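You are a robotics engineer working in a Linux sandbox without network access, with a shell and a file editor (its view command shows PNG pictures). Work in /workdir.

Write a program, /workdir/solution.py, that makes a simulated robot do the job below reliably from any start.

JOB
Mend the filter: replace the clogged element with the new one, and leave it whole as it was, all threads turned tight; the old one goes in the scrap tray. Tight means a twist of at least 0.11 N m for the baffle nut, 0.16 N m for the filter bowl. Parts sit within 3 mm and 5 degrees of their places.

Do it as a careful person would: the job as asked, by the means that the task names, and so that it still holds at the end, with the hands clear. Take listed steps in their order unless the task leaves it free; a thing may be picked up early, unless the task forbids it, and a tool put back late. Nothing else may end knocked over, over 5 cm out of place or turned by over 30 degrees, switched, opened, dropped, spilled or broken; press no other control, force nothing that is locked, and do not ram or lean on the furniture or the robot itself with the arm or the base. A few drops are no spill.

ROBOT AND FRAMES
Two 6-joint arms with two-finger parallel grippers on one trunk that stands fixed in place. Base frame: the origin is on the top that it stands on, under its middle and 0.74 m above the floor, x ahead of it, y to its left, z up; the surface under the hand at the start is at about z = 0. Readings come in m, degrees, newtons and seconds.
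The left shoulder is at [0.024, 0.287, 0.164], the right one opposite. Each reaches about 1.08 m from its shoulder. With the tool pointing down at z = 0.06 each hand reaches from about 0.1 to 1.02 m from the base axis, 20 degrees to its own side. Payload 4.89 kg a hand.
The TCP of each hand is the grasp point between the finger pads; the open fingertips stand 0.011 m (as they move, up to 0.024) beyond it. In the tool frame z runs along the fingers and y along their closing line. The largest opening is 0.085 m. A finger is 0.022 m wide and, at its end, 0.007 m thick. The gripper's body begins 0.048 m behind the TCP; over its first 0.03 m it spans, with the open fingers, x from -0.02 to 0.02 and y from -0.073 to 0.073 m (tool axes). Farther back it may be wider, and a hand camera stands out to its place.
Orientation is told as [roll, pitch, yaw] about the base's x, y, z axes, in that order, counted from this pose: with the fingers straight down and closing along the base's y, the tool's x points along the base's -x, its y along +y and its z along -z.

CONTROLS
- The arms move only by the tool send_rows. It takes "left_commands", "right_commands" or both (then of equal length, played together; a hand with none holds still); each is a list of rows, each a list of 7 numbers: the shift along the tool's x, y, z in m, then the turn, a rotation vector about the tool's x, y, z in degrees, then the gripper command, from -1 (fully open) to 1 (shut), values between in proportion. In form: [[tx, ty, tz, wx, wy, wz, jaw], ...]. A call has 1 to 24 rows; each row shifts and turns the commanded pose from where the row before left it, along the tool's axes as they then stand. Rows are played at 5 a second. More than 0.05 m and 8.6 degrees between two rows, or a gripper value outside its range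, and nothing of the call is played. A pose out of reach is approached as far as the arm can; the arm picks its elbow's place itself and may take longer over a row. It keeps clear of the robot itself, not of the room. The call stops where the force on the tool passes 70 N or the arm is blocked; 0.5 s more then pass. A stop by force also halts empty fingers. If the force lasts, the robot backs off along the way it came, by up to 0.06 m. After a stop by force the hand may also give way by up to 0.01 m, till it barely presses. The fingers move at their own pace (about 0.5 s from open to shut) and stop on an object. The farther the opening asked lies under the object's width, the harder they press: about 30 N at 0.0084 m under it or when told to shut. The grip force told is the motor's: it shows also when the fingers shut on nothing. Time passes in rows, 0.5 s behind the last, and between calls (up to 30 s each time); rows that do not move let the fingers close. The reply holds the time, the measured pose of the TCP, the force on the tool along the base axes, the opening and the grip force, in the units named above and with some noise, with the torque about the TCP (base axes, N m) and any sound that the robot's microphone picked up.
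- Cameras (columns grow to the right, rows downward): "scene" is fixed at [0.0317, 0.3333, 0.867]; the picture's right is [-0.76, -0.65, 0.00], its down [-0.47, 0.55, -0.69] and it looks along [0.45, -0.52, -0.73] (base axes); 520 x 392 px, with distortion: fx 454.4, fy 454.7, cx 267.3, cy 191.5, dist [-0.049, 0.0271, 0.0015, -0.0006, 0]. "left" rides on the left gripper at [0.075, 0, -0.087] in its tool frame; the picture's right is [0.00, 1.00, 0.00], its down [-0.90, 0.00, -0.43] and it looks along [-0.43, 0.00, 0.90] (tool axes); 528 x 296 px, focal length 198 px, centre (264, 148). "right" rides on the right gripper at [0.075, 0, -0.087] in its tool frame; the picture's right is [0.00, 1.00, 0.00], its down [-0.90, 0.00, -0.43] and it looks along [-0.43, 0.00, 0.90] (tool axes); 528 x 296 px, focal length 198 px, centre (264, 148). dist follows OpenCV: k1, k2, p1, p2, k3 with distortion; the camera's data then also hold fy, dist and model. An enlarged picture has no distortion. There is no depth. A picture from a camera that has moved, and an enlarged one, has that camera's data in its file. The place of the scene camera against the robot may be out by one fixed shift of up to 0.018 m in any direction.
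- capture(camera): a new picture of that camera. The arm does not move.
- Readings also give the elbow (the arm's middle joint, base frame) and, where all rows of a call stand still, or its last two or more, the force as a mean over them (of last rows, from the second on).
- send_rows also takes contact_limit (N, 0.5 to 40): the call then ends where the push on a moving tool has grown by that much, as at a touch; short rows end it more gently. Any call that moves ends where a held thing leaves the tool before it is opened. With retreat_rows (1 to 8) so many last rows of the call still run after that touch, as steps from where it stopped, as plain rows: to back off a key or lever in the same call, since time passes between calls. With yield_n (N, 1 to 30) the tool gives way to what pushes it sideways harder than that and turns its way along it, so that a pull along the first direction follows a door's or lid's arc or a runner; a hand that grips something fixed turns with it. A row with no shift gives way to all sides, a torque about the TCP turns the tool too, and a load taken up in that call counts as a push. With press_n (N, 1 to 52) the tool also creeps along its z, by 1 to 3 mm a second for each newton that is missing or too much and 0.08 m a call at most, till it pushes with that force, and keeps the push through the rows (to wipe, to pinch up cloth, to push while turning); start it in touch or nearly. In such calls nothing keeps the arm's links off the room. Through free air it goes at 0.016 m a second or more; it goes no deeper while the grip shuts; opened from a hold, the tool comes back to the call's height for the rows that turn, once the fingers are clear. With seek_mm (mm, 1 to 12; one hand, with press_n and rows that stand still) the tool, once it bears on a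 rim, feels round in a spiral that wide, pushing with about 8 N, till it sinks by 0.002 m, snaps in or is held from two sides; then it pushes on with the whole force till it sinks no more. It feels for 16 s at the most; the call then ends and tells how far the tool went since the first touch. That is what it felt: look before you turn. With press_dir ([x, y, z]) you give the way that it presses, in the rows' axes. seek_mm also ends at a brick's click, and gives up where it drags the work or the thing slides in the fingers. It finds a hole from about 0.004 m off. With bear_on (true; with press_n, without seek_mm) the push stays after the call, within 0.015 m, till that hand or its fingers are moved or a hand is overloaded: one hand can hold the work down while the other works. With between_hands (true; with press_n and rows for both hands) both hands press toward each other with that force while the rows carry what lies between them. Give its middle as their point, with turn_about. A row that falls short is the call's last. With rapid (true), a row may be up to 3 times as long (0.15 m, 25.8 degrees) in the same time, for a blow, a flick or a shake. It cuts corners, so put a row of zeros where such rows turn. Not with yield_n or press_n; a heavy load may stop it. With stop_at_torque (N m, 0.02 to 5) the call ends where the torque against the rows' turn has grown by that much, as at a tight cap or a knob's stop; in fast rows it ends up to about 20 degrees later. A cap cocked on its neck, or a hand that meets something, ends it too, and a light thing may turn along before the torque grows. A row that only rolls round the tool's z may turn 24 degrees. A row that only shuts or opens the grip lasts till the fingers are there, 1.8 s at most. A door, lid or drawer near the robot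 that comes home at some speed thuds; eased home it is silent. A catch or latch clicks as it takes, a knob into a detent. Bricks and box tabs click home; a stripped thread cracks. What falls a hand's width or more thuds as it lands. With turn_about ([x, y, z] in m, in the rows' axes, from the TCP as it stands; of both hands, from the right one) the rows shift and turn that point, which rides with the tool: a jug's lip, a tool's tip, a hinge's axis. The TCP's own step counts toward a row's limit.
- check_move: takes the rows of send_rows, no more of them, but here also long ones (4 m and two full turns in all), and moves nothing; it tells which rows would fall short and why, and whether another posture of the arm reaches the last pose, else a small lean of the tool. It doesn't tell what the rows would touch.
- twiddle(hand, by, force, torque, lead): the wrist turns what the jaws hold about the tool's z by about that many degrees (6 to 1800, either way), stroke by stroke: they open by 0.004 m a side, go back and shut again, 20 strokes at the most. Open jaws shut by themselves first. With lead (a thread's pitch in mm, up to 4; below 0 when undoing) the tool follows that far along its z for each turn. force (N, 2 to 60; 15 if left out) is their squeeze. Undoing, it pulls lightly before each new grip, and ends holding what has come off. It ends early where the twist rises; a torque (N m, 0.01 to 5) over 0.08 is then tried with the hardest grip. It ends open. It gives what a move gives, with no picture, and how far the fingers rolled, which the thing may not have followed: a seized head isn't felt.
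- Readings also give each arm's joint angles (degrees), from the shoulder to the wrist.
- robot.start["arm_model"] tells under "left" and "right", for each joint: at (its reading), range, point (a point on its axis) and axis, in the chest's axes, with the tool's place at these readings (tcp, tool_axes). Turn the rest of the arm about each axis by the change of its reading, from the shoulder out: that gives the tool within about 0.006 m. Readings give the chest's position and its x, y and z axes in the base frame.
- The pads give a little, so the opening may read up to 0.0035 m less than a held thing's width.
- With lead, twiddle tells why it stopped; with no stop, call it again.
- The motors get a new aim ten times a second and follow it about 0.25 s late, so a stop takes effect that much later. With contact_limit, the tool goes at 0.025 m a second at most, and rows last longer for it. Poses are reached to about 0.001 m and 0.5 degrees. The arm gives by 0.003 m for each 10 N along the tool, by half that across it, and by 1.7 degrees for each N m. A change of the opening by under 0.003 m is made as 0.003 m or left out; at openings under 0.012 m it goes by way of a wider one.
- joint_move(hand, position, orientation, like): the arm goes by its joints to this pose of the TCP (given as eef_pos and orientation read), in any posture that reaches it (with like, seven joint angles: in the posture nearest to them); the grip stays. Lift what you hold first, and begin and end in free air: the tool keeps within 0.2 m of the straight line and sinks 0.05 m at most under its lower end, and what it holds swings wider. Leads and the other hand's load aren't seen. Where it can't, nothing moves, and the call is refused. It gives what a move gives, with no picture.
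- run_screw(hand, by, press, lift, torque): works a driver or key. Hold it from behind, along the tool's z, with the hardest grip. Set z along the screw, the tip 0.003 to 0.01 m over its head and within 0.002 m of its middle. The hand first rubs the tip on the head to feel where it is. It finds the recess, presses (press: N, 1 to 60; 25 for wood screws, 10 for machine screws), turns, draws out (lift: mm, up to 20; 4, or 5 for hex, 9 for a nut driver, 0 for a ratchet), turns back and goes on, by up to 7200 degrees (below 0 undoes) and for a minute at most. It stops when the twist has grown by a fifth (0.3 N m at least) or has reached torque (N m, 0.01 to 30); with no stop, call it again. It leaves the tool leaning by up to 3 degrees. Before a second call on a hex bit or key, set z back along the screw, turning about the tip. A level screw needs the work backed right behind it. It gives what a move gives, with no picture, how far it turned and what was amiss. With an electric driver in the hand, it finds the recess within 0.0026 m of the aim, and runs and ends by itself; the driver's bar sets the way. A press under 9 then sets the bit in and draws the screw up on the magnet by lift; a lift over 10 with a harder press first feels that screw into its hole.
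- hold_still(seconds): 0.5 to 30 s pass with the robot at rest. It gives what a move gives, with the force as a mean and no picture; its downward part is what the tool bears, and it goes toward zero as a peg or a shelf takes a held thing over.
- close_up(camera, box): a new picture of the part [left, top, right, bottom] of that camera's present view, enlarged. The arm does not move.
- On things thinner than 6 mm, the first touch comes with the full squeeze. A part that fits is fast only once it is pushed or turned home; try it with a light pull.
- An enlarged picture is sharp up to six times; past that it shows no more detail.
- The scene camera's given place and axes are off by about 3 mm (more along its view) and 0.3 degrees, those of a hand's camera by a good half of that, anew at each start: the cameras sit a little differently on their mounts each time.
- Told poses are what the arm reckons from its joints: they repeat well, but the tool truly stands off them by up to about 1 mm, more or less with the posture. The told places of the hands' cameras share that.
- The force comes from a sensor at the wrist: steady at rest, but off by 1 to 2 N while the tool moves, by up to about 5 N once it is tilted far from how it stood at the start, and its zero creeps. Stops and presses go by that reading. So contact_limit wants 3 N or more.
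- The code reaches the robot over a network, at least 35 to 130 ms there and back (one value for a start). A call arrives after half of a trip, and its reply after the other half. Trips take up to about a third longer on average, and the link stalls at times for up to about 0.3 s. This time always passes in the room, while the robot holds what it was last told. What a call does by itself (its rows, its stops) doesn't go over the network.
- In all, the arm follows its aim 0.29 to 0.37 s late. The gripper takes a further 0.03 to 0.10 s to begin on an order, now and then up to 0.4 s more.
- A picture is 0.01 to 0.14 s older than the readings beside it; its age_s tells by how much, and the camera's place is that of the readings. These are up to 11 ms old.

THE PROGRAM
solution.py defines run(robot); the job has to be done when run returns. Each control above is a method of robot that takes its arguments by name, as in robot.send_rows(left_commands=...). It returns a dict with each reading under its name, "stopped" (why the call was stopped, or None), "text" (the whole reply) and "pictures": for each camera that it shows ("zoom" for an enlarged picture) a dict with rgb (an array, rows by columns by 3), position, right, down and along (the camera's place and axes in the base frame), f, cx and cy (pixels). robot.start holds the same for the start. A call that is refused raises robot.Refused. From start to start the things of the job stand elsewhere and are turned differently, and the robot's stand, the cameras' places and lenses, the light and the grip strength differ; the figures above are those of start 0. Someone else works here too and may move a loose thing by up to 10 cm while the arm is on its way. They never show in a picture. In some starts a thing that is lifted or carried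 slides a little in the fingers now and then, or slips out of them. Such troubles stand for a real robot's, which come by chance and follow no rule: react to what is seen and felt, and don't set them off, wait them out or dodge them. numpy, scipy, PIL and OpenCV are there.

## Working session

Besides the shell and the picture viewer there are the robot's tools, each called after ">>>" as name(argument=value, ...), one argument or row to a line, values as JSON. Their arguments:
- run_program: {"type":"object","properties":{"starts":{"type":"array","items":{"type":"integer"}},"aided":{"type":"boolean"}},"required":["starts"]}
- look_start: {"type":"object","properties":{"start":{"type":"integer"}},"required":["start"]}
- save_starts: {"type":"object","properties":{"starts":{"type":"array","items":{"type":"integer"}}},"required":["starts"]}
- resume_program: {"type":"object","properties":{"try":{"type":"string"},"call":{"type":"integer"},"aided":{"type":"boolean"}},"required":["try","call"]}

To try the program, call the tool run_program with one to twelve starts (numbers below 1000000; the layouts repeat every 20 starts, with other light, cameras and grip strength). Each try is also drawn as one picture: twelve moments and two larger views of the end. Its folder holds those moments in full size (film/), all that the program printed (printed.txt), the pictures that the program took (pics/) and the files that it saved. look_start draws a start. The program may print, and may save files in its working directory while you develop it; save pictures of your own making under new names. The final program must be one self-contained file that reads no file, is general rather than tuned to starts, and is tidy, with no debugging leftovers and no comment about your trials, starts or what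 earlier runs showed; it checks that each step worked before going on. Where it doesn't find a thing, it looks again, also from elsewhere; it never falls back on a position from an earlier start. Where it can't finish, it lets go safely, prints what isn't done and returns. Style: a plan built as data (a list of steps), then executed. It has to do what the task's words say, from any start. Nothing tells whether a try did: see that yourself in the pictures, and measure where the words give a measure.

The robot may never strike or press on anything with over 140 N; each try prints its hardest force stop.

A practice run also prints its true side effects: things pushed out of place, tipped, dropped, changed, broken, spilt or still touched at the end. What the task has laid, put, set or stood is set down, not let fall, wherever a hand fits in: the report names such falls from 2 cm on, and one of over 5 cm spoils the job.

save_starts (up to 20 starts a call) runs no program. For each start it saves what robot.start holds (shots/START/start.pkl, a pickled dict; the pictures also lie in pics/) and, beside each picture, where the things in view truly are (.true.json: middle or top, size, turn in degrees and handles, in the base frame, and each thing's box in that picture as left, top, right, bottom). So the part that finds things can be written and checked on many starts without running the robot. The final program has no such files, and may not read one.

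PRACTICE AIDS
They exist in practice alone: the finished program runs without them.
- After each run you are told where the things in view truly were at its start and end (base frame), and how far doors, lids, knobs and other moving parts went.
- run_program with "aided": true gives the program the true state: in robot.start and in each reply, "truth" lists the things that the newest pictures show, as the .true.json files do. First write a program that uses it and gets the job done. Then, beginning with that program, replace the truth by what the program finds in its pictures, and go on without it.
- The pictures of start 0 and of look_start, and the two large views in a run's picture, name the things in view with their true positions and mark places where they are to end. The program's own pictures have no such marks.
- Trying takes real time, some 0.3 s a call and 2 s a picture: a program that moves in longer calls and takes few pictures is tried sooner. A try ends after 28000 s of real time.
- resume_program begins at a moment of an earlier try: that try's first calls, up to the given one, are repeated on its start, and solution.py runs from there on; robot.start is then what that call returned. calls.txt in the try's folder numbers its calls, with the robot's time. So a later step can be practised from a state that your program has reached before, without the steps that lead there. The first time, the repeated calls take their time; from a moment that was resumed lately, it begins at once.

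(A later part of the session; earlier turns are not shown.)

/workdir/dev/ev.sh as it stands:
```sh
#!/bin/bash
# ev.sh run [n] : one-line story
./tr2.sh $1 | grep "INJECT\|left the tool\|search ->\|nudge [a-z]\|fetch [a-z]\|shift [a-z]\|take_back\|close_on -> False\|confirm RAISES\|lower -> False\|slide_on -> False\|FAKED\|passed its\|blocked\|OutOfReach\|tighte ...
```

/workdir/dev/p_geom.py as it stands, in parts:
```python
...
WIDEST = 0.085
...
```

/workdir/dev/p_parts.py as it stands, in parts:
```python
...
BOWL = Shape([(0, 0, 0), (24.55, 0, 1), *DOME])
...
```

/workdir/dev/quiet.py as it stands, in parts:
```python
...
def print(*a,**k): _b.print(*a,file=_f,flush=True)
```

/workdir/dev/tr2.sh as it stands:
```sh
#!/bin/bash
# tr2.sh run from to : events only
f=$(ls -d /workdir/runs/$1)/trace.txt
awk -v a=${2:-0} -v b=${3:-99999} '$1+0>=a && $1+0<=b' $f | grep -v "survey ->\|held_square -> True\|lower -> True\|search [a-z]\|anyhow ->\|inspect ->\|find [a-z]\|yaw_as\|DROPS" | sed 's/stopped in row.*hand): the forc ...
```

>>> run_program(
  starts=[106,107,108,109,110,111,112,113,114,115,116,117],
  aided=true,
)

```text
start 106: the program ran to its end; ended at 1506 s after 709 calls; force stops 0; side effects: none; picture: runs/031_start106/film.png
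truly, at the start (base frame, m): new element middle [0.204, -0.041, 0.018], turned -61.0 degrees; filter bowl middle [0.348, 0.05, 0.081], turned -90.0 degrees; bowl guard middle [0.348, 0.05, 0.065], turned -90.0 degrees; scrap tray top [0.233, 0.123, 0.004], turned -109.0 degrees; filter leaflet middle [0.535, 0.135, 0.133], turned -99.0 degrees; pallet leaflet middle [0.627, -0.4, 0.133], turned -90.0 degrees; pallet plate middle [0.318, -0.2, 0.022], turned -86.0 degrees
truly, at the end (base frame, m): filter bowl middle [0.348, 0.05, 0.081], turned -67.0 degrees; bowl guard middle [0.348, 0.05, 0.065], turned 90.0 degrees; clogged element middle [0.233, 0.12, 0.022], turned -90.0 degrees; scrap tray top [0.233, 0.123, 0.004], turned -109.0 degrees; filter leaflet middle [0.535, 0.135, 0.133], turned -99.0 degrees; scrap tray middle [0.233, 0.123, 0.015], turned -109.0 degrees; pallet plate middle [0.318, -0.2, 0.022], turned -86.0 degrees
The filter is mended.

start 107: the program ran to its end; ended at 966 s after 361 calls; force stops 0; side effects: none; picture: runs/031_start107/film.png
truly, at the start (base frame, m): new element middle [0.239, -0.183, 0.018], turned -17.0 degrees; filter bowl middle [0.298, -0.05, 0.081], turned -90.0 degrees; bowl guard middle [0.298, -0.05, 0.065], turned -90.0 degrees; scrap tray top [0.263, 0.162, 0.004], turned -64.0 degrees; pallet leaflet middle [0.576, -0.5, 0.133], turned -90.0 degrees; filter leaflet middle [0.501, -0.056, 0.133], turned -91.0 degrees; pallet plate middle [0.268, -0.3, 0.022], turned -86.0 degrees
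truly, at the end (base frame, m): filter bowl middle [0.298, -0.05, 0.081], turned 170.0 degrees; bowl guard middle [0.298, -0.05, 0.065], turned -89.0 degrees; clogged element middle [0.26, 0.16, 0.022], turned -90.0 degrees; scrap tray top [0.263, 0.162, 0.004], turned -64.0 degrees; filter leaflet middle [0.501, -0.056, 0.133], turned -91.0 degrees; scrap tray middle [0.263, 0.162, 0.015], turned -64.0 degrees; pallet plate middle [0.268, -0.3, 0.022], turned -86.0 degrees
The filter is mended.

start 108: the program ran to its end; ended at 1055 s after 427 calls; force stops 0; side effects: none; picture: runs/031_start108/film.png
truly, at the start (base frame, m): new element middle [0.322, 0.015, 0.018], turned 64.0 degrees; filter bowl middle [0.298, -0.05, 0.081], turned -90.0 degrees; bowl guard middle [0.298, -0.05, 0.065], turned -90.0 degrees; scrap tray top [0.144, 0.053, 0.004], turned -101.0 degrees; filter leaflet middle [0.521, -0.009, 0.133], turned -99.0 degrees; pallet leaflet middle [0.576, -0.5, 0.133], turned -90.0 degrees; pallet plate middle [0.268, -0.3, 0.022], turned -86.0 degrees
truly, at the end (base frame, m): filter bowl middle [0.298, -0.05, 0.081], turned -87.0 degrees; bowl guard middle [0.298, -0.05, 0.065], turned -86.0 degrees; clogged element middle [0.145, 0.052, 0.022], turned -120.0 degrees; scrap tray top [0.144, 0.053, 0.004], turned -101.0 degrees; filter leaflet middle [0.521, -0.009, 0.133], turned -99.0 degrees; scrap tray middle [0.144, 0.053, 0.015], turned -101.0 degrees; pallet plate middle [0.268, -0.3, 0.022], turned -86.0 degrees
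The filter is mended.

start 109: the program ran to its end; ended at 996 s after 397 calls; force stops 0; side effects: none; picture: runs/031_start109/film.png
truly, at the start (base frame, m): new element middle [0.304, -0.117, 0.018], turned 106.0 degrees; filter bowl middle [0.348, -0.05, 0.081], turned -90.0 degrees; bowl guard middle [0.348, -0.05, 0.065], turned -90.0 degrees; filter leaflet middle [0.563, 0.066, 0.133], turned -88.0 degrees; pallet leaflet middle [0.626, -0.5, 0.133], turned -90.0 degrees; pallet plate middle [0.318, -0.3, 0.022], turned -86.0 degrees
truly, at the end (base frame, m): filter bowl middle [0.348, -0.05, 0.081], turned 107.0 degrees; bowl guard middle [0.348, -0.05, 0.065], turned -150.0 degrees; clogged element middle [0.262, 0.1, 0.022], turned -90.0 degrees; scrap tray top [0.26, 0.1, 0.004], turned -109.0 degrees; filter leaflet middle [0.563, 0.066, 0.133], turned -88.0 degrees; scrap tray middle [0.26, 0.1, 0.015], turned -109.0 degrees; pallet plate middle [0.318, -0.3, 0.022], turned -86.0 degrees
The filter is mended.

start 110: the program ran to its end; ended at 1021 s after 385 calls; force stops 0; side effects: none; picture: runs/031_start110/film.png
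truly, at the start (base frame, m): new element middle [0.28, -0.129, 0.018], turned 62.0 degrees; filter bowl middle [0.298, -0.05, 0.081], turned -90.0 degrees; bowl guard middle [0.298, -0.05, 0.065], turned -90.0 degrees; scrap tray top [0.134, 0.066, 0.004], turned -101.0 degrees; filter leaflet middle [0.487, -0.018, 0.133], turned -92.0 degrees; pallet leaflet middle [0.576, -0.5, 0.133], turned -90.0 degrees; pallet plate middle [0.268, -0.3, 0.022], turned -86.0 degrees
truly, at the end (base frame, m): filter bowl middle [0.298, -0.05, 0.081], turned -86.0 degrees; bowl guard middle [0.298, -0.05, 0.065], turned -88.0 degrees; clogged element middle [0.133, 0.067, 0.022], turned -120.0 degrees; scrap tray top [0.134, 0.066, 0.004], turned -101.0 degrees; filter leaflet middle [0.487, -0.018, 0.133], turned -92.0 degrees; scrap tray middle [0.134, 0.066, 0.015], turned -101.0 degrees; pallet plate middle [0.268, -0.3, 0.022], turned -86.0 degrees
The filter is mended.

start 111: the program ran to its end; ended at 982 s after 346 calls; force stops 0; side effects: none; picture: runs/031_start111/film.png
truly, at the start (base frame, m): new element middle [0.238, -0.071, 0.018], turned 97.0 degrees; filter bowl middle [0.348, 0.0, 0.081], turned -90.0 degrees; bowl guard middle [0.348, 0.0, 0.065], turned -90.0 degrees; scrap tray top [0.381, 0.191, 0.004], turned -87.0 degrees; pallet leaflet middle [0.627, -0.45, 0.133], turned -90.0 degrees; filter leaflet middle [0.577, 0.05, 0.133], turned -81.0 degrees; pallet plate middle [0.318, -0.25, 0.022], turned -86.0 degrees; scrap tray middle [0.381, 0.191, 0.015], turned -87.0 degrees
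truly, at the end (base frame, m): filter bowl middle [0.348, 0.0, 0.081], turned -105.0 degrees; bowl guard middle [0.348, 0.0, 0.065], turned -89.0 degrees; clogged element middle [0.38, 0.185, 0.022], turned -90.0 degrees; scrap tray top [0.381, 0.191, 0.004], turned -87.0 degrees; filter leaflet middle [0.577, 0.05, 0.133], turned -81.0 degrees; scrap tray middle [0.381, 0.191, 0.015], turned -87.0 degrees; pallet plate middle [0.318, -0.25, 0.022], turned -86.0 degrees
The filter is mended.

start 112: the program ran to its end; ended at 950 s after 353 calls; force stops 0; side effects: none; picture: runs/031_start112/film.png
truly, at the start (base frame, m): new element middle [0.235, -0.092, 0.018], turned 55.0 degrees; filter bowl middle [0.348, 0.0, 0.081], turned -90.0 degrees; bowl guard middle [0.348, 0.0, 0.065], turned -90.0 degrees; scrap tray top [0.259, 0.171, 0.004], turned -102.0 degrees; filter leaflet middle [0.577, 0.102, 0.133], turned -89.0 degrees; pallet leaflet middle [0.627, -0.45, 0.133], turned -90.0 degrees; pallet plate middle [0.318, -0.25, 0.022], turned -86.0 degrees; scrap tray middle [0.259, 0.171, 0.015], turned -102.0 degrees
truly, at the end (base frame, m): filter bowl middle [0.348, 0.0, 0.081], turned -103.0 degrees; bowl guard middle [0.348, 0.0, 0.065], turned -90.0 degrees; clogged element middle [0.26, 0.168, 0.022], turned -90.0 degrees; scrap tray top [0.259, 0.171, 0.004], turned -102.0 degrees; filter leaflet middle [0.577, 0.102, 0.133], turned -89.0 degrees; scrap tray middle [0.259, 0.171, 0.015], turned -102.0 degrees; pallet plate middle [0.318, -0.25, 0.022], turned -86.0 degrees
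The filter is mended.

start 113: the program ran to its end; ended at 1477 s after 785 calls; force stops 0; side effects: none; picture: runs/031_start113/film.png
truly, at the start (base frame, m): new element middle [0.277, -0.137, 0.018], turned 135.0 degrees; filter bowl middle [0.298, -0.05, 0.081], turned -90.0 degrees; bowl guard middle [0.298, -0.05, 0.065], turned -90.0 degrees; scrap tray top [0.267, 0.105, 0.004], turned -109.0 degrees; pallet leaflet middle [0.576, -0.5, 0.133], turned -90.0 degrees; filter leaflet middle [0.499, 0.076, 0.133], turned -95.0 degrees
truly, at the end (base frame, m): filter bowl middle [0.298, -0.05, 0.081], turned -165.0 degrees; bowl guard middle [0.298, -0.05, 0.065], turned -91.0 degrees; clogged element middle [0.267, 0.103, 0.022], turned -90.0 degrees; scrap tray top [0.267, 0.105, 0.004], turned -109.0 degrees; filter leaflet middle [0.499, 0.076, 0.133], turned -95.0 degrees; scrap tray middle [0.267, 0.105, 0.015], turned -109.0 degrees; pallet plate middle [0.268, -0.3, 0.022], turned -86.0 degrees
The filter is mended.

start 114: the program ran to its end; ended at 1006 s after 390 calls; force stops 0; side effects: none; picture: runs/031_start114/film.png
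truly, at the start (base frame, m): new element middle [0.235, -0.14, 0.018], turned -164.0 degrees; filter bowl middle [0.298, 0.0, 0.081], turned -90.0 degrees; bowl guard middle [0.298, 0.0, 0.065], turned -90.0 degrees; scrap tray top [0.188, 0.131, 0.004], turned -129.0 degrees; pallet leaflet middle [0.577, -0.45, 0.133], turned -90.0 degrees; filter leaflet middle [0.525, 0.113, 0.133], turned -75.0 degrees
truly, at the end (base frame, m): filter bowl middle [0.298, 0.0, 0.081], turned -91.0 degrees; bowl guard middle [0.298, 0.0, 0.065], turned -90.0 degrees; clogged element middle [0.19, 0.131, 0.022], turned -90.0 degrees; scrap tray top [0.188, 0.131, 0.004], turned -129.0 degrees; filter leaflet middle [0.525, 0.113, 0.133], turned -75.0 degrees; scrap tray middle [0.188, 0.131, 0.015], turned -129.0 degrees; pallet plate middle [0.268, -0.25, 0.022], turned -86.0 degrees
The filter is mended.

start 115: the program ran to its end; ended at 992 s after 368 calls; force stops 0; side effects: none; picture: runs/031_start115/film.png
truly, at the start (base frame, m): new element middle [0.391, -0.226, 0.018], turned 39.0 degrees; filter bowl middle [0.348, -0.15, 0.081], turned -90.0 degrees; bowl guard middle [0.348, -0.15, 0.065], turned -90.0 degrees; scrap tray top [0.181, -0.114, 0.004], turned 65.0 degrees; filter leaflet middle [0.633, -0.07, 0.133], turned -91.0 degrees; pallet leaflet middle [0.627, -0.6, 0.133], turned -90.0 degrees; pallet plate middle [0.318, -0.4, 0.022], turned -86.0 degrees; pallet foot middle [0.248, -0.56, 0.021], turned -90.0 degrees
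truly, at the end (base frame, m): filter bowl middle [0.348, -0.15, 0.081], turned -87.0 degrees; bowl guard middle [0.348, -0.15, 0.065], turned -90.0 degrees; clogged element middle [0.185, -0.111, 0.022], turned -80.0 degrees; scrap tray middle [0.181, -0.114, 0.015], turned 65.0 degrees; filter leaflet middle [0.633, -0.07, 0.133], turned -91.0 degrees; pallet plate middle [0.318, -0.4, 0.022], turned -86.0 degrees
The filter is mended.

start 116: the program ran to its end; ended at 959 s after 363 calls; force stops 0; side effects: none; picture: runs/031_start116/film.png
truly, at the start (base frame, m): new element middle [0.195, -0.09, 0.018], turned 132.0 degrees; filter bowl middle [0.298, -0.1, 0.081], turned -90.0 degrees; bowl guard middle [0.298, -0.1, 0.065], turned -90.0 degrees; scrap tray top [0.198, 0.086, 0.004], turned -88.0 degrees; pallet leaflet middle [0.577, -0.55, 0.133], turned -90.0 degrees; filter leaflet middle [0.55, 0.023, 0.133], turned -92.0 degrees; pallet plate middle [0.268, -0.35, 0.022], turned -86.0 degrees
truly, at the end (base frame, m): filter bowl middle [0.298, -0.1, 0.081], turned -87.0 degrees; bowl guard middle [0.298, -0.1, 0.065], turned -89.0 degrees; clogged element middle [0.199, 0.083, 0.022], turned -90.0 degrees; scrap tray top [0.198, 0.086, 0.004], turned -88.0 degrees; filter leaflet middle [0.55, 0.023, 0.133], turned -92.0 degrees; scrap tray middle [0.198, 0.086, 0.015], turned -88.0 degrees; pallet plate middle [0.268, -0.35, 0.022], turned -86.0 degrees
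The filter is mended.

start 117: the program ran to its end; ended at 945 s after 357 calls; force stops 0; side effects: none; picture: runs/031_start117/film.png
truly, at the start (base frame, m): new element middle [0.216, -0.192, 0.018], turned -71.0 degrees; filter bowl middle [0.248, -0.1, 0.081], turned -90.0 degrees; bowl guard middle [0.248, -0.1, 0.065], turned -90.0 degrees; scrap tray top [0.103, -0.17, 0.004], turned 92.0 degrees; filter leaflet middle [0.471, -0.089, 0.133], turned -100.0 degrees; pallet leaflet middle [0.527, -0.55, 0.133], turned -90.0 degrees; scrap tray middle [0.103, -0.17, 0.015], turned 92.0 degrees
truly, at the end (base frame, m): new element middle [0.247, -0.1, 0.063], turned 4.0 degrees; filter bowl middle [0.248, -0.1, 0.081], turned -86.0 degrees; bowl guard middle [0.248, -0.1, 0.065], turned -90.0 degrees; clogged element middle [0.108, -0.171, 0.022], turned -90.0 degrees; scrap tray top [0.103, -0.17, 0.004], turned 92.0 degrees; filter leaflet middle [0.471, -0.089, 0.133], turned -100.0 degrees; scrap tray middle [0.103, -0.17, 0.015], turned 92.0 degrees; pallet plate middle [0.218, -0.35, 0.022], turned -86.0 degrees
The filter is mended.
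```

```bash
cd /workdir/dev; for s in 106 108 109 110 113 114; do echo "== $s"; ./ev.sh 031_start$s 40; done; grep -h "tighten ->\|twiddle" ../runs/031_start1{06,13}/trace.txt | cut -c1-140
```

```text
== 106
1012 SLIP [0.288, -0.06, 0.121] [0.5, 0.3, -0.3]|1063 [0.241 0.019 0.027] 90/90|1232 take_back guard|1374 SLIP [0.230, -0.039, 0.114] [0.3, -0.2, 0.2]|1427 [0.195 -0.061 0.028] 0/0|
== 108

== 109
935 [0.155 0.004 0.029] 0/0|
== 110
913 cf!|962 [0.155 -0.171 0.029] 0/0|
== 113
884 cf!|932 [0.146 -0.003 0.029] 0/0|1006 take_back guard|1204 SLIP [0.297, -0.052, 0.114] [0.0, 0.0, -0.1]|1206 take_back guard|1319 cf!|1367 [0.192 -0.009 0.028] 90/90|
== 114

 209.2     twiddle -1125.0 -741.0 None [0.3476, 0.0499, 0.0968] [-0.6, -0.6, -159.5] 0.0733
 271.1     twiddle -384.0 -384.0 None [0.3478, 0.0507, 0.0998] [-0.3, 0.2, 42.0] 0.072
 289.5     twiddle -240.0 -150.0 it has come off its thread and is still held [0.3468, 0.0506, 0.1056] [0.2, 0.2, -167.9] 0.048
 397.5     twiddle -1800.0 -920.0 None [0.3472, 0.05, 0.1128] [-0.5, -0.7, -159.9] 0.0358
 467.3     twiddle -1285.0 -720.0 None [0.3473, 0.0503, 0.1155] [0.5, -0.5, -159.7] 0.0358
 519.3     twiddle -565.0 -540.0 it has come off its thread and is still held [0.3478, 0.05, 0.1247] [0.1, 0.0, -159.6] 0.024
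 724.7   twiddle 1800.0 1010.0 None [0.3477, 0.0497, 0.1141] [-0.7, -0.1, -109.9] 0.0355
 785.1   twiddle 1690.0 900.0 None [0.3479, 0.0499, 0.1117] [-0.2, 0.4, -109.4] 0.0355
 818.6   twiddle 790.0 252.0 the twist at the wrist rose to the torque asked for [0.3481, 0.0506, 0.1106] [0.5, -0.1, 49.6] 0.0355
 818.6   tighten -> True 
 946.4   twiddle 1620.0 1010.0 None [0.3473, 0.0498, 0.0916] [0.5, -0.4, -108.9] 0.073
 971.9   twiddle 610.0 79.0 the twist at the wrist rose to the torque asked for [0.3478, 0.0503, 0.0927] [-0.2, -0.6, -23.4] 0.072
 971.9   tighten -> True 
 188.3     twiddle -1125.0 -731.0 None [0.2975, -0.0503, 0.0975] [-0.5, -0.1, -169.9] 0.0731
 240.4     twiddle -394.0 -394.0 None [0.2972, -0.0498, 0.0999] [0.1, 0.0, 43.9] 0.0728
 339.0     twiddle -1800.0 -910.0 None [0.2976, -0.0503, 0.1128] [-0.7, 0.3, -170.7] 0.036
 417.4     twiddle -1295.0 -900.0 None [0.2983, -0.0499, 0.1161] [0.2, 0.0, -171.2] 0.036
 455.3     twiddle -395.0 -360.0 it has come off its thread and is still held [0.2976, -0.05, 0.1218] [0.3, -0.2, -171.5] 0.0241
 641.1   twiddle 1800.0 1010.0 None [0.2978, -0.0502, 0.1127] [-0.1, -0.2, -110.7] 0.0357
 709.6   twiddle 1690.0 1080.0 None [0.2978, -0.05, 0.1086] [-0.1, -0.4, -111.6] 0.0357
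 731.5   twiddle 610.0 62.0 the twist at the wrist rose to the torque asked for [0.2977, -0.0502, 0.1084] [0.0, 0.1, -8.4] 0.0357
 731.5   tighten -> True 
 844.3   twiddle 1620.0 1010.0 None [0.2976, -0.0498, 0.0919] [0.7, -0.4, -110.2] 0.0708
 875.0   twiddle 610.0 62.0 the twist at the wrist rose to the torque asked for [0.2985, -0.05, 0.0925] [-0.2, -0.5, -10.2] 0.0708
 875.0   tighten -> True 
```

```bash
cd /workdir/dev; awk '$1+0>=875' ../runs/031_start113/trace.txt | grep -v noreach | sed 's/stopped in row.*hand): the force on the tool changed by as much as was asked; the/touch/' | cut -c1-170; awk '$1+0<=130' ../runs/031_start113/trace.txt | grep -v noreach | cut -c1-170
```

```text
 875.0   twiddle 610.0 62.0 the twist at the wrist rose to the torque asked for [0.2985, -0.05, 0.0925] [-0.2, -0.5, -10.2] 0.0708
 875.0   tighten -> True 
 878.5   confirm ->  [ 0.2975 -0.0498  0.0806] err [-0.5  0.2 -0.4] tilt 0/0 q 0.87
 878.5  carry_out put_on fitted guard
 878.5   pick_up guard
 883.0    approach -> ([ 0.1798 -0.0603  0.048   0.      0.      0.    ] 0.071) 
 884.9    confirm RAISES Astray 
 884.9    close_on RAISES Astray 
 884.9    pick_up RAISES Astray 
 884.9   find guard
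 917.6    survey -> <7> tray [0.2667 0.1028] [0.267, 0.105, 0.015]
 917.6    search guard <7>
 932.8     inspect -> ([ 0.1464 -0.0034  0.0293] [ 0. -0.  1.] 0.802) err [-0.6  0.6  0.3] tilt 0/0
 932.8    search ->  [ 0.1464 -0.0034  0.0293] err [-0.6  0.6  0.3] tilt 0/0 q 0.15
 932.8   pick_up guard
 938.7    approach -> ([ 0.1464 -0.0034  0.0483  0.      0.     45.    ] 0.071) 
 940.6    confirm ->  [ 0.1462 -0.0041  0.0293] err [-0.8 -0.1  0.3] tilt 0/0 q 0.84
 943.5    confirm ->  [ 0.1461 -0.0039  0.0293] err [-0.9  0.1  0.3] tilt 0/0 q 0.83
 949.2    close_on -> True 
 951.9   measure_load -> True [-0.1 -0.  18.8] [-0.   -0.01 -1.  ] err [-0.7 -0.2 -0.4] tilt 0/0 q 0.82
 951.9   held_square -> True 
 953.1   yaw_as_it_was -> -14.674 
 961.2   measure_load -> True [-0.1 -0.  18.9] [-0.   -0.01 -1.  ] err [0. 0. 0.] tilt 0/0 q 0.82
 961.2   held_square -> True 
 961.2   slide_on guard
 977.8    STOP send_rows touch  [0.297, -0.05, 0.0855] [-0.4, -0.9, 0.6]
 977.8   slide_on -> True 
 990.1   SOUND heard: snap
 992.0   SOUND heard: pop
 994.1   snap_home -> False tight False
1003.1   SOUND heard: snap
1004.7   SOUND heard: pop
1006.8   snap_home -> False tight False
1006.8   take_back guard
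1006.8    pick_up guard
1010.1     approach -> ([ 0.2975 -0.0501  0.084   0.      0.      0.    ] 0.071) 
1019.8     close_on -> True 
1021.5    park
1022.6     measure_load -> True [-0.7  0.  19.5] [0. 0. 1.] err [ 0.2  0.2 -1.9] tilt 180/0 q 0.31
1028.8     approach -> ([ 0.1793 -0.09    0.0486  0.     -0.0045  0.    ] 0.071) 
1031.9     STOP send_rows touch [0.1797, -0.0893, 0.0472] [0.0, -0.3, 0.8]
1035.5     confirm ->  [ 0.1799 -0.0893  0.029 ] err [-0.1 -0.3 -0. ] tilt 180/0 q 0.87
1035.5     lower -> True 
1035.5   pick_up guard
1042.3    approach -> ([  0.1776  -0.0805   0.0382   0.     -45.     -75.    ] 0.071) 
1044.2    confirm ->  [ 0.1804 -0.0891  0.029 ] err [ 0.4 -0.1 -0. ] tilt 180/0 q 0.77
1048.8    confirm ->  [ 0.1801 -0.089   0.029 ] err [ 0.1 -0.  -0. ] tilt 180/0 q 0.78
1062.0    close_on -> True 
1064.7   measure_load -> True [-0.3  0.  13.3] [ 0.71 -0.    0.71] err [-0.1 -0.2  0.4] tilt 180/0 q 0.72
1064.7   held_square -> False 
1064.7   park
1065.9    measure_load -> True [-0.3  0.  13.3] [ 0.71 -0.    0.71] err [-0.1 -0.2  0.4] tilt 180/0 q 0.72
1078.0    approach -> ([  0.1804  -0.032    0.0381   0.      44.9894 120.    ] 0.069) 
1081.1    STOP send_rows touch [0.1803, -0.0326, 0.0372] [1.1, 2.5, 1.4]
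1084.6    confirm ->  [ 0.1847 -0.0405  0.0275] err [-0.3 -0.5 -0.5] tilt 90/90 q 0.84
1084.6    lower -> True 
1084.6   pick_up guard
1095.0    approach -> ([  0.1879  -0.0461   0.0388   0.      30.     -60.2624] 0.071) 
1097.0    confirm ->  [ 0.1848 -0.0403  0.0275] err [-0.2 -0.3 -0.5] tilt 90/90 q 0.84
1099.9    confirm ->  [ 0.1845 -0.0404  0.0275] err [-0.5 -0.4 -0.5] tilt 90/90 q 0.82
1113.1    close_on -> True 
1115.9   measure_load -> True [ 0.4  0.  13.7] [-0.87 -0.   -0.5 ] err [-0.8 -0.4 -0.4] tilt 90/90 q 0.75
1115.9   held_square -> False 
1115.9   park
1117.0    measure_load -> True [ 0.2  0.1 14.1] [-0.87 -0.   -0.5 ] err [-0.7 -0.4 -0.8] tilt 90/90 q 0.68
1124.5    approach -> ([  0.1449  -0.0602   0.0429   0.     -45.     -90.    ] 0.069) 
1127.4    STOP send_rows touch [0.1444, -0.06, 0.0449] [0.4, 1.1, 0.3]
1130.9    confirm ->  [ 0.1446 -0.0595  0.029 ] err [-0.4 -0.5 -0. ] tilt 0/180 q 0.75
1130.9    lower -> True 
1130.9   pick_up guard
1138.3    approach -> ([ 0.1446 -0.0595  0.048   0.      0.     15.    ] 0.071) 
1140.3    confirm ->  [ 0.1444 -0.0596  0.029 ] err [-0.6 -0.6 -0. ] tilt 0/180 q 0.89
1144.9    confirm ->  [ 0.1443 -0.0593  0.029 ] err [-0.7 -0.3 -0. ] tilt 0/180 q 0.88
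1157.3    close_on -> True 
1160.0   measure_load -> True [-0.4  0.  19.5] [-0.  0. -1.] err [-0.4 -0.8 -0.4] tilt 0/180 q 0.84
1160.0   held_square -> True 
1161.2   yaw_as_it_was -> -0.835 
1168.5   measure_load -> True [-0.4 -0.  19.5] [-0.  0. -1.] err [-0.8  0.5 -0.3] tilt 0/180 q 0.83
1168.5   held_square -> True 
1168.5   slide_on guard
1185.2    STOP send_rows touch  [0.2973, -0.0502, 0.0846] [-0.3, -0.8, 0.4]
1185.2   slide_on -> True 
1193.3   STOP send_rows touch [0.2976, -0.0492, 0.1148] [0.6, 1.5, 5.8]
1196.3   snap_home -> False tight False
1204.5   STOP send_rows stopped in row 2 (right hand): the held thing left the tool; the commanded pose is now the [0.2973, -0.0521, 0.1147] [0.0, 0.0, -0.1]
1206.5   snap_home -> False tight False
1206.5   take_back guard
1206.5    pick_up guard
1210.4     approach -> ([ 0.2975 -0.0501  0.084   0.      0.      0.    ] 0.071) 
1219.2     close_on -> True 
1220.9    park
1222.0     measure_load -> True [-0.8  0.  19.9] [-0. -0.  1.] err [-0.2 -0.4 -0.7] tilt 180/180 q 0.71
1229.9     approach -> ([ 0.1796 -0.0906  0.0489  0.      0.1022 60.    ] 0.071) 
1232.9     STOP send_rows touch [0.1795, -0.0906, 0.0487] [0.9, -0.2, -0.2]
1236.5     confirm ->  [ 0.1797 -0.0898  0.029 ] err [-0.3 -0.8 -0. ] tilt 180/180 q 0.85
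1236.5     lower -> True 
1236.5   pick_up guard
1243.7    approach -> ([  0.1876  -0.0944   0.0382   0.      45.     -30.    ] 0.071) 
1245.6    confirm ->  [ 0.1797 -0.0896  0.029 ] err [-0.3 -0.6 -0. ] tilt 180/180 q 0.85
1246.8    confirm ->  [ 0.1798 -0.0896  0.029 ] err [-0.2 -0.6 -0. ] tilt 180/180 q 0.84
1256.6    close_on -> True 
1259.3   measure_load -> True [-0.  -0.  13.3] [-0.71  0.    0.71] err [-0.9 -0.5 -0.5] tilt 180/180 q 0.91
1259.3   held_square -> False 
1259.3   park
1260.5    measure_load -> True [-0.  -0.  13.4] [-0.71  0.    0.71] err [-0.9 -0.5 -0.6] tilt 180/180 q 0.94
1268.4    approach -> ([  0.2918  -0.1602   0.038    0.     -45.     -30.    ] 0.071) 
1271.4    STOP send_rows touch [0.292, -0.1598, 0.038] [1.8, 3.3, 0.6]
1275.0    confirm ->  [ 0.2982 -0.1679  0.0286] err [ 0.2  0.1 -0.4] tilt 90/90 q 0.70
1275.0    lower -> True 
1275.0   pick_up guard
1282.0    approach -> ([   0.2982   -0.1679    0.0416    0.        0.     -119.7449] 0.072) 
1283.9    confirm ->  [ 0.2982 -0.1679  0.0286] err [ 0.2  0.1 -0.4] tilt 90/90 q 0.78
1288.7    confirm ->  [ 0.2982 -0.1678  0.0286] err [ 0.2  0.2 -0.4] tilt 90/90 q 0.77
1299.8    close_on -> True 
1302.5   measure_load -> True [-0.4  0.1 13.1] [-0.  1. -0.] err [-0.3  0.1 -0.3] tilt 90/90 q 0.65
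1302.5   held_square -> False 
1302.5   park
1303.8    measure_load -> True [-0.5  0.1 13.2] [-0.  1. -0.] err [-0.4  0.1 -0.4] tilt 90/90 q 0.73
1313.4    approach -> ([ 0.1695 -0.0101  0.0417  0.     -0.      0.    ] 0.071) 
1316.3    STOP send_rows touch [0.1692, -0.0091, 0.0416] [0.6, -0.1, 0.4]
1319.9    confirm RAISES Astray 
1319.9    lower RAISES Astray 
1319.9    park RAISES Astray 
1319.9   find guard
1352.8    survey -> <7> tray [0.2668 0.1027] [0.267, 0.105, 0.015]
1352.8    search guard <7>
1367.8     inspect -> ([ 0.1922 -0.0091  0.0284] [-0.0072 -1.      0.0051] 0.808) err [-0.8 -0.1 -0.6] tilt 90/90
1367.8    search ->  [ 0.1922 -0.0091  0.0284] err [-0.8 -0.1 -0.6] tilt 90/90 q 0.81
1367.8   pick_up guard
1375.2    approach -> ([ 0.1922  0.0001  0.0376  0.     45.     89.5853] 0.071) 
1377.2    confirm ->  [ 0.1922 -0.0093  0.0284] err [-0.8 -0.3 -0.6] tilt 90/90 q 0.84
1378.5    confirm ->  [ 0.1922 -0.0093  0.0284] err [-0.8 -0.3 -0.6] tilt 90/90 q 0.80
1388.4    close_on -> True 
1391.1   measure_load -> True [ 0.3 -0.  12.7] [-0.71 -0.01 -0.7 ] err [-0.8 -0.3 -0.2] tilt 90/90 q 0.66
1391.1   held_square -> False 
1391.1   park
1392.3    measure_load -> True [ 0.3 -0.  12.8] [-0.71 -0.01 -0.7 ] err [-0.8 -0.4 -0.3] tilt 90/90 q 0.67
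1401.8    approach -> ([  0.1527  -0.0845   0.0385   0.     -45.     150.    ] 0.070) 
1404.8    STOP send_rows touch [0.1539, -0.084, 0.038] [0.4, -3.2, 0.5]
1408.6    confirm ->  [ 0.146  -0.0796  0.029 ] err [-1.   0.4 -0. ] tilt 0/0 q 0.82
1408.6    lower -> True 
1408.6   pick_up guard
1415.6    approach -> ([ 0.146  -0.0796  0.048   0.      0.     60.    ] 0.071) 
1417.6    confirm ->  [ 0.1464 -0.0798  0.029 ] err [-0.6  0.2 -0. ] tilt 0/0 q 0.91
1422.2    confirm ->  [ 0.1465 -0.0797  0.029 ] err [-0.5  0.3 -0. ] tilt 0/0 q 0.92
1433.7    close_on -> True 
1436.4   measure_load -> True [-0.3  0.  19.9] [ 0.01 -0.   -1.  ] err [-0.4 -0.1 -0.3] tilt 0/0 q 0.82
1436.4   held_square -> True 
1437.6   yaw_as_it_was -> 7.076 
1445.1   measure_load -> True [-0.3  0.  19.9] [ 0.01 -0.   -1.  ] err [-0.6  0.4  0.3] tilt 0/0 q 0.83
1445.1   held_square -> True 
1445.1   slide_on guard
1461.7    STOP send_rows touch  [0.2973, -0.0502, 0.0862] [0.1, 0.4, 0.1]
1461.7   slide_on -> True 
1469.8   SOUND heard: snap
1473.5   snap_home -> True tight True
1474.6   confirm ->  [ 0.2975 -0.0501  0.0651] err [-0.5 -0.1  0.1] tilt 0/0 q 0.65
1477.4  END cpu 36 pics 106
   0.0  DROPS {}
   0.0  carry_out look_round located new element
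  33.6   survey -> <7> tray [0.267  0.1035] [0.267, 0.105, 0.015]
  57.2   find_filter ->  [ 0.2975 -0.0501  0.0805] err [-0.5 -0.1 -0.5] tilt 0/0 cam [-1.   0.5 -1.4  1.2 -1.3 -0.4] windows 29.9
  57.2   search new element <7>
  77.5    inspect -> ([ 0.276  -0.1376  0.0183] [ 0. -0.  1.] 0.592) err [-1.  -0.6  0.3] tilt 0/0
  77.5   search ->  [ 0.276  -0.1376  0.0183] err [-1.  -0.6  0.3] tilt 0/0 q 0.17
  77.5  carry_out take_off set_aside guard
  77.5   pick_up guard
  81.5    approach -> ([ 0.2975 -0.0501  0.084   0.      0.      0.    ] 0.071) 
  92.3    close_on -> True 
  93.9    SOUND heard: pop
  93.9   park
  95.0    measure_load -> True [-0.1  0.  19. ] [-0. -0. -1.] err [-0.5 -0.2 -0.7] tilt 0/0 q 0.72
 100.9    approach -> ([ 0.1799 -0.06    0.048   0.     -0.      0.    ] 0.071) 
 103.8    STOP send_rows stopped in row 12 (right hand): the force on the tool changed by as much as was asked; the [0.1796, -0.0602, 0.0478] [-0.5, -0.1, 2.0]
 107.4    confirm ->  [ 0.1798 -0.0603  0.029 ] err [-0.2 -0.3  0. ] tilt 0/0 q 0.89
 107.4    lower -> True 
 107.4  carry_out take_off set_aside bowl
 107.4   pick_up bowl
 111.6    approach -> ([ 0.2975 -0.0501  0.09    0.      0.      0.    ] 0.063) 
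 124.8    close_on -> True 
 124.8    unscrew bowl
 126.1     STOP send_rows stopped in row 3 (right hand): the force on the tool changed by as much as was asked; the  [0.298, -0.0504, 0.0927] [-0.7, 0.3, 0.2]
```

```bash
cd /workdir/runs; awk '{for(i=1;i<=NF;i++) if($i ~ /^9[789][0-9]\.[0-9]$/ || $i ~ /^100[0-9]\.[0-9]$/){print; break}}' 031_start113/calls.txt | cut -c1-260 | head -40; head -3 031_start113/calls.txt | cut -c1-200; grep -c "heard: pop" 02[5-9]*/trace.txt 03*/trace.txt | grep -v ":1$" | tr '\n' ' '
```

```text
372 970.2 s send_rows
373 972.8 s send_rows
374 973.7 s send_rows
375 974.5 s send_rows
376 975.4 s send_rows
377 976.3 s send_rows
378 977.8 s send_rows
379 978.8 s send_rows
380 980.1 s send_rows
381 981.1 s send_rows
382 982.0 s send_rows
383 982.8 s send_rows
384 983.7 s send_rows
385 984.7 s send_rows
386 985.5 s send_rows
387 990.1 s send_rows
388 992.0 s send_rows
389 993.0 s send_rows
390 994.1 s send_rows
391 995.1 s send_rows
392 996.0 s send_rows
393 996.8 s send_rows
394 997.7 s send_rows
395 998.5 s send_rows
396 999.4 s send_rows
397 1003.1 s send_rows
398 1004.7 s send_rows
399 1005.8 s send_rows
400 1006.8 s send_rows
401 1006.9 s check_move
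402 1008.0 s send_rows
403 1009.0 s send_rows
1 3.0 s send_rows
2 3.1 s check_move
3 4.0 s send_rows
031_start113/trace.txt:3 
```

```bash
cd /workdir/dev; cp ../solution.py /tmp/sol_traced.py; cat p_geom.py p_parts.py p_view.py p_table.py p_hand.py > ../solution.py; cat >> ../solution.py <<'E'

def run(robot):
    r=robot.start
    def show(tag,r): print(tag,r['t'],r['right_eef_pos'],r['right_force'],r['right_wrist_torque'],r['right_opening'],r['right_grasp_force'],r.get('heard'),(r['stopped'] or '')[:80] if 'stopped' in r else '')
    show('start',r)
    jaw=1-2*(2*BOWL.radius+0.002)/WIDEST
    for k in range(2):
        show('down',robot.send_rows(right_commands=[[0,0,0.0055,0,0,0,jaw]]))
    for k in range(12):
        show('down',robot.send_rows(right_commands=[[0,0,0.001,0,0,0,jaw]]))
    robot.close_up(camera='right',box=[150,100,378,296])
    for k in range(6):
        show('up',robot.send_rows(right_commands=[[0,0,-0.002,0,0,0,jaw]]))
E
grep -h "snap" -B2 ../runs/031_start1{07,08,09,10,11,12,14}/trace.txt | grep -v "^--" | cut -c1-190
```

```text
 951.1   slide_on -> True 
 959.2   STOP send_rows stopped in row 12 (right hand): the force on the tool changed by as much as was asked; the [0.2984, -0.05, 0.116] [-1.7, -1.3, 4.5]
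 959.2   SOUND heard: snap
 962.2   snap_home -> True tight True
1036.0   slide_on -> True 
1047.4   STOP send_rows stopped in row 12 (right hand): the force on the tool changed by as much as was asked; the [0.2984, -0.0505, 0.1157] [-0.9, -1.7, 2.9]
1047.4   SOUND heard: snap
1050.6   snap_home -> True tight True
 980.7   slide_on -> True 
 988.4   STOP send_rows stopped in row 12 (right hand): the force on the tool changed by as much as was asked; the [0.3482, -0.05, 0.1149] [0.8, -0.8, -0.2]
 988.4   SOUND heard: snap
 991.9   snap_home -> True tight True
1002.6   slide_on -> True 
1014.2   STOP send_rows stopped in row 12 (right hand): the force on the tool changed by as much as was asked; the [0.2981, -0.0498, 0.1151] [1.7, 0.6, 3.5]
1014.2   SOUND heard: snap
1017.4   snap_home -> True tight True
 966.3   slide_on -> True 
 974.4   STOP send_rows stopped in row 12 (right hand): the force on the tool changed by as much as was asked; the [0.3495, -0.0001, 0.1163] [-1.3, -0.3, 3.0]
 974.4   SOUND heard: snap
 978.3   snap_home -> True tight True
 934.1    STOP send_rows stopped in row 4 (right hand): the force on the tool changed by as much as was asked; the  [0.3475, -0.0004, 0.0851] [-0.6, 0.0, 1.2]
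 934.1   slide_on -> True 
 942.8   SOUND heard: snap
 943.9   STOP send_rows stopped in row 2 (right hand): the held thing left the tool; the commanded pose is now the [0.3483, 0.0007, 0.1172] [-0.5, 0.0, -0.1]
 946.0   snap_home -> True tight True
 990.2   slide_on -> True 
 998.9   STOP send_rows stopped in row 12 (right hand): the force on the tool changed by as much as was asked; the [0.298, 0.0002, 0.1154] [-3.6, -0.2, 1.6]
 998.9   SOUND heard: snap
1001.9   snap_home -> True tight True
```

>>> resume_program(
  try="runs/031_start113",
  call=386,
  aided=true,
)

```text
start 113: the program ran to its end; ended at 1005 s after 21 calls; force stops 0; side effects: none; picture: runs/032_start113/film.png
truly, at the start (base frame, m): new element middle [0.277, -0.137, 0.018], turned 135.0 degrees; filter bowl middle [0.298, -0.05, 0.081], turned -90.0 degrees; bowl guard middle [0.298, -0.05, 0.065], turned -90.0 degrees; scrap tray top [0.267, 0.105, 0.004], turned -109.0 degrees; pallet leaflet middle [0.576, -0.5, 0.133], turned -90.0 degrees; filter leaflet middle [0.499, 0.076, 0.133], turned -95.0 degrees
truly, at the end (base frame, m): filter bowl middle [0.298, -0.05, 0.081], turned -165.0 degrees; bowl guard middle [0.298, -0.05, 0.065], turned -149.0 degrees; clogged element middle [0.267, 0.103, 0.022], turned -90.0 degrees; scrap tray top [0.267, 0.105, 0.004], turned -109.0 degrees; scrap tray middle [0.267, 0.105, 0.015], turned -109.0 degrees; filter leaflet middle [0.499, 0.076, 0.133], turned -95.0 degrees; pallet plate middle [0.268, -0.3, 0.022], turned -86.0 degrees; pallet foot middle [0.198, -0.46, 0.021], turned -90.0 degrees
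start 985.5 [0.2985, -0.0501, 0.1305] [-0.4, -0.4, -0.8] [0.03, -0.08, 0.02] 0.0516 0.0 None 
down 986.4 [0.2982, -0.0504, 0.1244] [-0.5, -1.1, -0.7] [0.17, -0.11, 0.0] 0.0516 0.0 None 
down 987.2 [0.2982, -0.0502, 0.1192] [0.7, -0.7, -1.0] [0.1, 0.08, 0.01] 0.0516 0.1 None 
down 988.1 [0.2982, -0.0505, 0.1182] [0.2, -0.7, -0.8] [0.1, -0.02, 0.02] 0.0516 0.1 None 
down 988.9 [0.2981, -0.0506, 0.1171] [0.1, -0.4, -0.4] [0.05, -0.01, 0.02] 0.0516 0.1 None 
down 989.8 [0.2982, -0.0504, 0.1161] [0.7, 0.0, -0.6] [0.01, 0.07, 0.03] 0.0516 0.0 None 
down 990.6 [0.2982, -0.0504, 0.1155] [0.4, 0.1, 0.8] [0.02, 0.03, 0.03] 0.0516 0.7 None 
down 991.5 [0.2983, -0.0503, 0.1153] [0.5, 0.0, 1.7] [0.09, 0.05, 0.03] 0.0516 0.4 None 
down 992.3 [0.2985, -0.0501, 0.1151] [0.2, -0.4, 4.3] [0.07, 0.06, 0.04] 0.0519 1.8 None 
down 993.8 [0.2982, -0.0504, 0.1132] [-0.7, -0.3, 3.8] [-0.14, 0.06, -0.02] 0.0548 17.8 None 
down 995.5 [0.2986, -0.0498, 0.1142] [0.6, 1.1, 2.2] [-0.02, -0.05, 0.0] 0.0516 0.1 snap stopped in row 1 (right hand): the held thing left the tool; the commanded pose 
down 996.4 [0.2986, -0.0498, 0.1141] [-0.3, 0.2, 3.1] [0.0, -0.09, -0.02] 0.0516 0.1 None 
down 997.2 [0.2986, -0.0498, 0.114] [-0.6, 0.0, 5.3] [-0.1, -0.04, -0.01] 0.0519 0.8 None 
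down 998.6 [0.2987, -0.0496, 0.1148] [-2.1, -2.8, 11.0] [0.13, -0.03, -0.02] 0.0499 10.6 None 
down 999.5 [0.2987, -0.0496, 0.1147] [-2.5, -3.1, 13.4] [0.15, -0.02, -0.02] 0.0499 10.6 None 
up 1000.4 [0.2987, -0.0497, 0.1148] [-1.5, -2.6, 8.4] [0.2, -0.04, -0.02] 0.0496 10.5 None 
up 1001.3 [0.2986, -0.0499, 0.115] [-1.2, -2.4, 3.6] [0.31, -0.12, -0.01] 0.0493 8.9 None 
up 1002.1 [0.2985, -0.0501, 0.1151] [0.3, -1.4, -2.4] [0.3, -0.1, -0.03] 0.0487 7.9 None 
up 1003.6 [0.2988, -0.0499, 0.1177] [-0.4, -0.2, -0.2] [0.03, -0.1, -0.02] 0.0516 0.1 None 
up 1004.4 [0.2986, -0.0502, 0.1198] [-0.5, -0.7, -0.6] [0.12, -0.13, 0.0] 0.0516 0.0 None 
up 1005.3 [0.2985, -0.05, 0.1221] [-0.7, -1.0, -0.1] [0.15, -0.14, -0.01] 0.0516 0.0 None
```

```bash
cd /workdir/dev; cat p_geom.py p_parts.py p_view.py p_table.py p_hand.py > ../solution.py; cat >> ../solution.py <<'E'

def run(robot):
    r=robot.start
    def show(tag,r): print(tag,r['t'],r['right_eef_pos'],r['right_force'],r['right_opening'],r['right_grasp_force'],r.get('heard'),(r['stopped'] or '')[:70] if 'stopped' in r else ''); return r
    J=lambda w:1-2*w/WIDEST
    def go(r,z,w,step,**k):
        d=r['right_eef_pos'][2]-z; n=int(abs(d)/step+0.999)
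        return robot.send_rows(right_commands=[[0,0,d/n,0,0,0,J(w)]]*n,**k)
    show('start',r)
    for w in (0.0511,0.0511,0.0511,0.0501,0.0501,0.0501):
        print('width',w)
        r=show('down',go(r,0.1075,w,0.002,contact_limit=25))
        r=show('open',robot.send_rows(right_commands=[[0,0,0,0,0,0,J(0.071)]]))
        r=show('up',go(r,0.135,0.071,0.015))
        r=go(r,0.084,0.071,0.01)
        r=robot.send_rows(right_commands=[[0,0,0,0,0,0,1]])
        r=show('pull',go(r,0.094,0,0.003,contact_limit=35))
        r=go(r,0.0855,0,0.003,contact_limit=4)
        r=robot.send_rows(right_commands=[[0,0,0,0,0,0,J(0.071)]])
        r=go(r,0.1305,0.071,0.015)
        r=robot.send_rows(right_commands=[[0,0,0,0,0,0,J(w)]])
E
```

```text
(no output)
```

>>> resume_program(
  try="runs/031_start113",
  call=386,
  aided=true,
)

```text
start 113: the program ran to its end; ended at 1081 s after 60 calls; force stops 0; side effects: none; picture: runs/033_start113/film.png
truly, at the start (base frame, m): new element middle [0.277, -0.137, 0.018], turned 135.0 degrees; filter bowl middle [0.298, -0.05, 0.081], turned -90.0 degrees; bowl guard middle [0.298, -0.05, 0.065], turned -90.0 degrees; scrap tray top [0.267, 0.105, 0.004], turned -109.0 degrees; pallet leaflet middle [0.576, -0.5, 0.133], turned -90.0 degrees; filter leaflet middle [0.499, 0.076, 0.133], turned -95.0 degrees
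truly, at the end (base frame, m): filter bowl middle [0.298, -0.05, 0.081], turned -165.0 degrees; bowl guard middle [0.298, -0.05, 0.066], turned -150.0 degrees; clogged element middle [0.267, 0.103, 0.022], turned -90.0 degrees; scrap tray top [0.267, 0.105, 0.004], turned -109.0 degrees; scrap tray middle [0.267, 0.105, 0.015], turned -109.0 degrees; filter leaflet middle [0.499, 0.076, 0.133], turned -95.0 degrees; pallet plate middle [0.268, -0.3, 0.022], turned -86.0 degrees; pallet foot middle [0.198, -0.46, 0.021], turned -90.0 degrees
start 985.5 [0.2985, -0.0501, 0.1305] [-0.4, -0.4, -0.8] 0.0516 0.0 None 
width 0.0511
down 990.1 [0.298, -0.0502, 0.1066] [0.1, -0.3, 0.3] 0.0551 15.2 snap 
open 992.0 [0.298, -0.0502, 0.107] [0.2, -0.8, 0.8] 0.0716 0.2 None 
up 993.0 [0.2976, -0.0502, 0.1354] [-0.2, -0.5, -1.2] 0.0716 0.1 None 
pull 998.0 [0.2976, -0.0502, 0.0937] [-0.1, -1.0, -1.4] 0.0551 26.2 pop 
width 0.0511
down 1006.0 [0.2981, -0.0502, 0.1147] [-0.2, -0.7, -0.6] 0.0513 0.0 snap stopped in row 12 (right hand): the force on the tool changed by as mu
open 1007.0 [0.298, -0.0502, 0.1146] [-0.3, -0.9, -0.4] 0.0713 0.1 None 
up 1008.1 [0.2982, -0.0502, 0.1351] [-0.5, -0.9, -0.9] 0.0713 0.2 None 
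pull 1013.0 [0.2978, -0.0502, 0.0937] [-0.2, -0.4, -1.4] 0.0548 26.8 pop 
width 0.0511
down 1021.3 [0.2986, -0.0495, 0.1145] [-2.7, 0.2, 17.4] 0.0508 7.3 snap 
open 1023.2 [0.2984, -0.0498, 0.115] [0.0, 0.0, -0.1] 0.0716 0.1 None 
up 1024.2 [0.2974, -0.0502, 0.1276] [0.3, -0.1, -0.9] 0.0716 0.0 None 
pull 1029.0 [0.2978, -0.0501, 0.0934] [-0.2, -0.2, -0.9] 0.0551 26.7 pop 
width 0.0501
down 1037.9 [0.2988, -0.0498, 0.1148] [-0.8, -1.8, 17.4] 0.0499 10.4 None 
open 1040.2 [0.2985, -0.0503, 0.1163] [0.1, -0.8, -0.5] 0.0716 0.0 None 
up 1041.2 [0.2983, -0.0506, 0.1265] [-0.8, -0.5, -0.5] 0.0716 0.1 None 
pull 1046.0 [0.2982, -0.0506, 0.0934] [-0.7, -0.6, -1.5] 0.0551 26.6 None 
width 0.0501
down 1054.3 [0.2987, -0.0499, 0.1148] [-1.3, -2.2, 17.8] 0.0496 11.0 snap 
open 1055.9 [0.2984, -0.05, 0.1148] [0.5, -0.2, 0.1] 0.0713 0.0 None 
up 1056.9 [0.2977, -0.0505, 0.1284] [0.4, -0.9, -0.3] 0.0713 0.1 None 
pull 1061.7 [0.298, -0.0504, 0.0933] [0.0, -0.9, -2.0] 0.0551 26.8 pop 
width 0.0501
down 1069.5 [0.2983, -0.0502, 0.1153] [-0.2, -1.5, 0.0] 0.0487 11.2 snap stopped in row 12 (right hand): the force on the tool changed by as mu
open 1070.5 [0.2983, -0.0502, 0.1152] [-0.2, -1.0, -0.9] 0.0716 0.1 None 
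up 1071.5 [0.2984, -0.0504, 0.1346] [0.7, -1.1, -0.2] 0.0716 0.0 None 
pull 1076.5 [0.2986, -0.0502, 0.0934] [-0.4, -0.5, -1.2] 0.0551 27.0 pop
```

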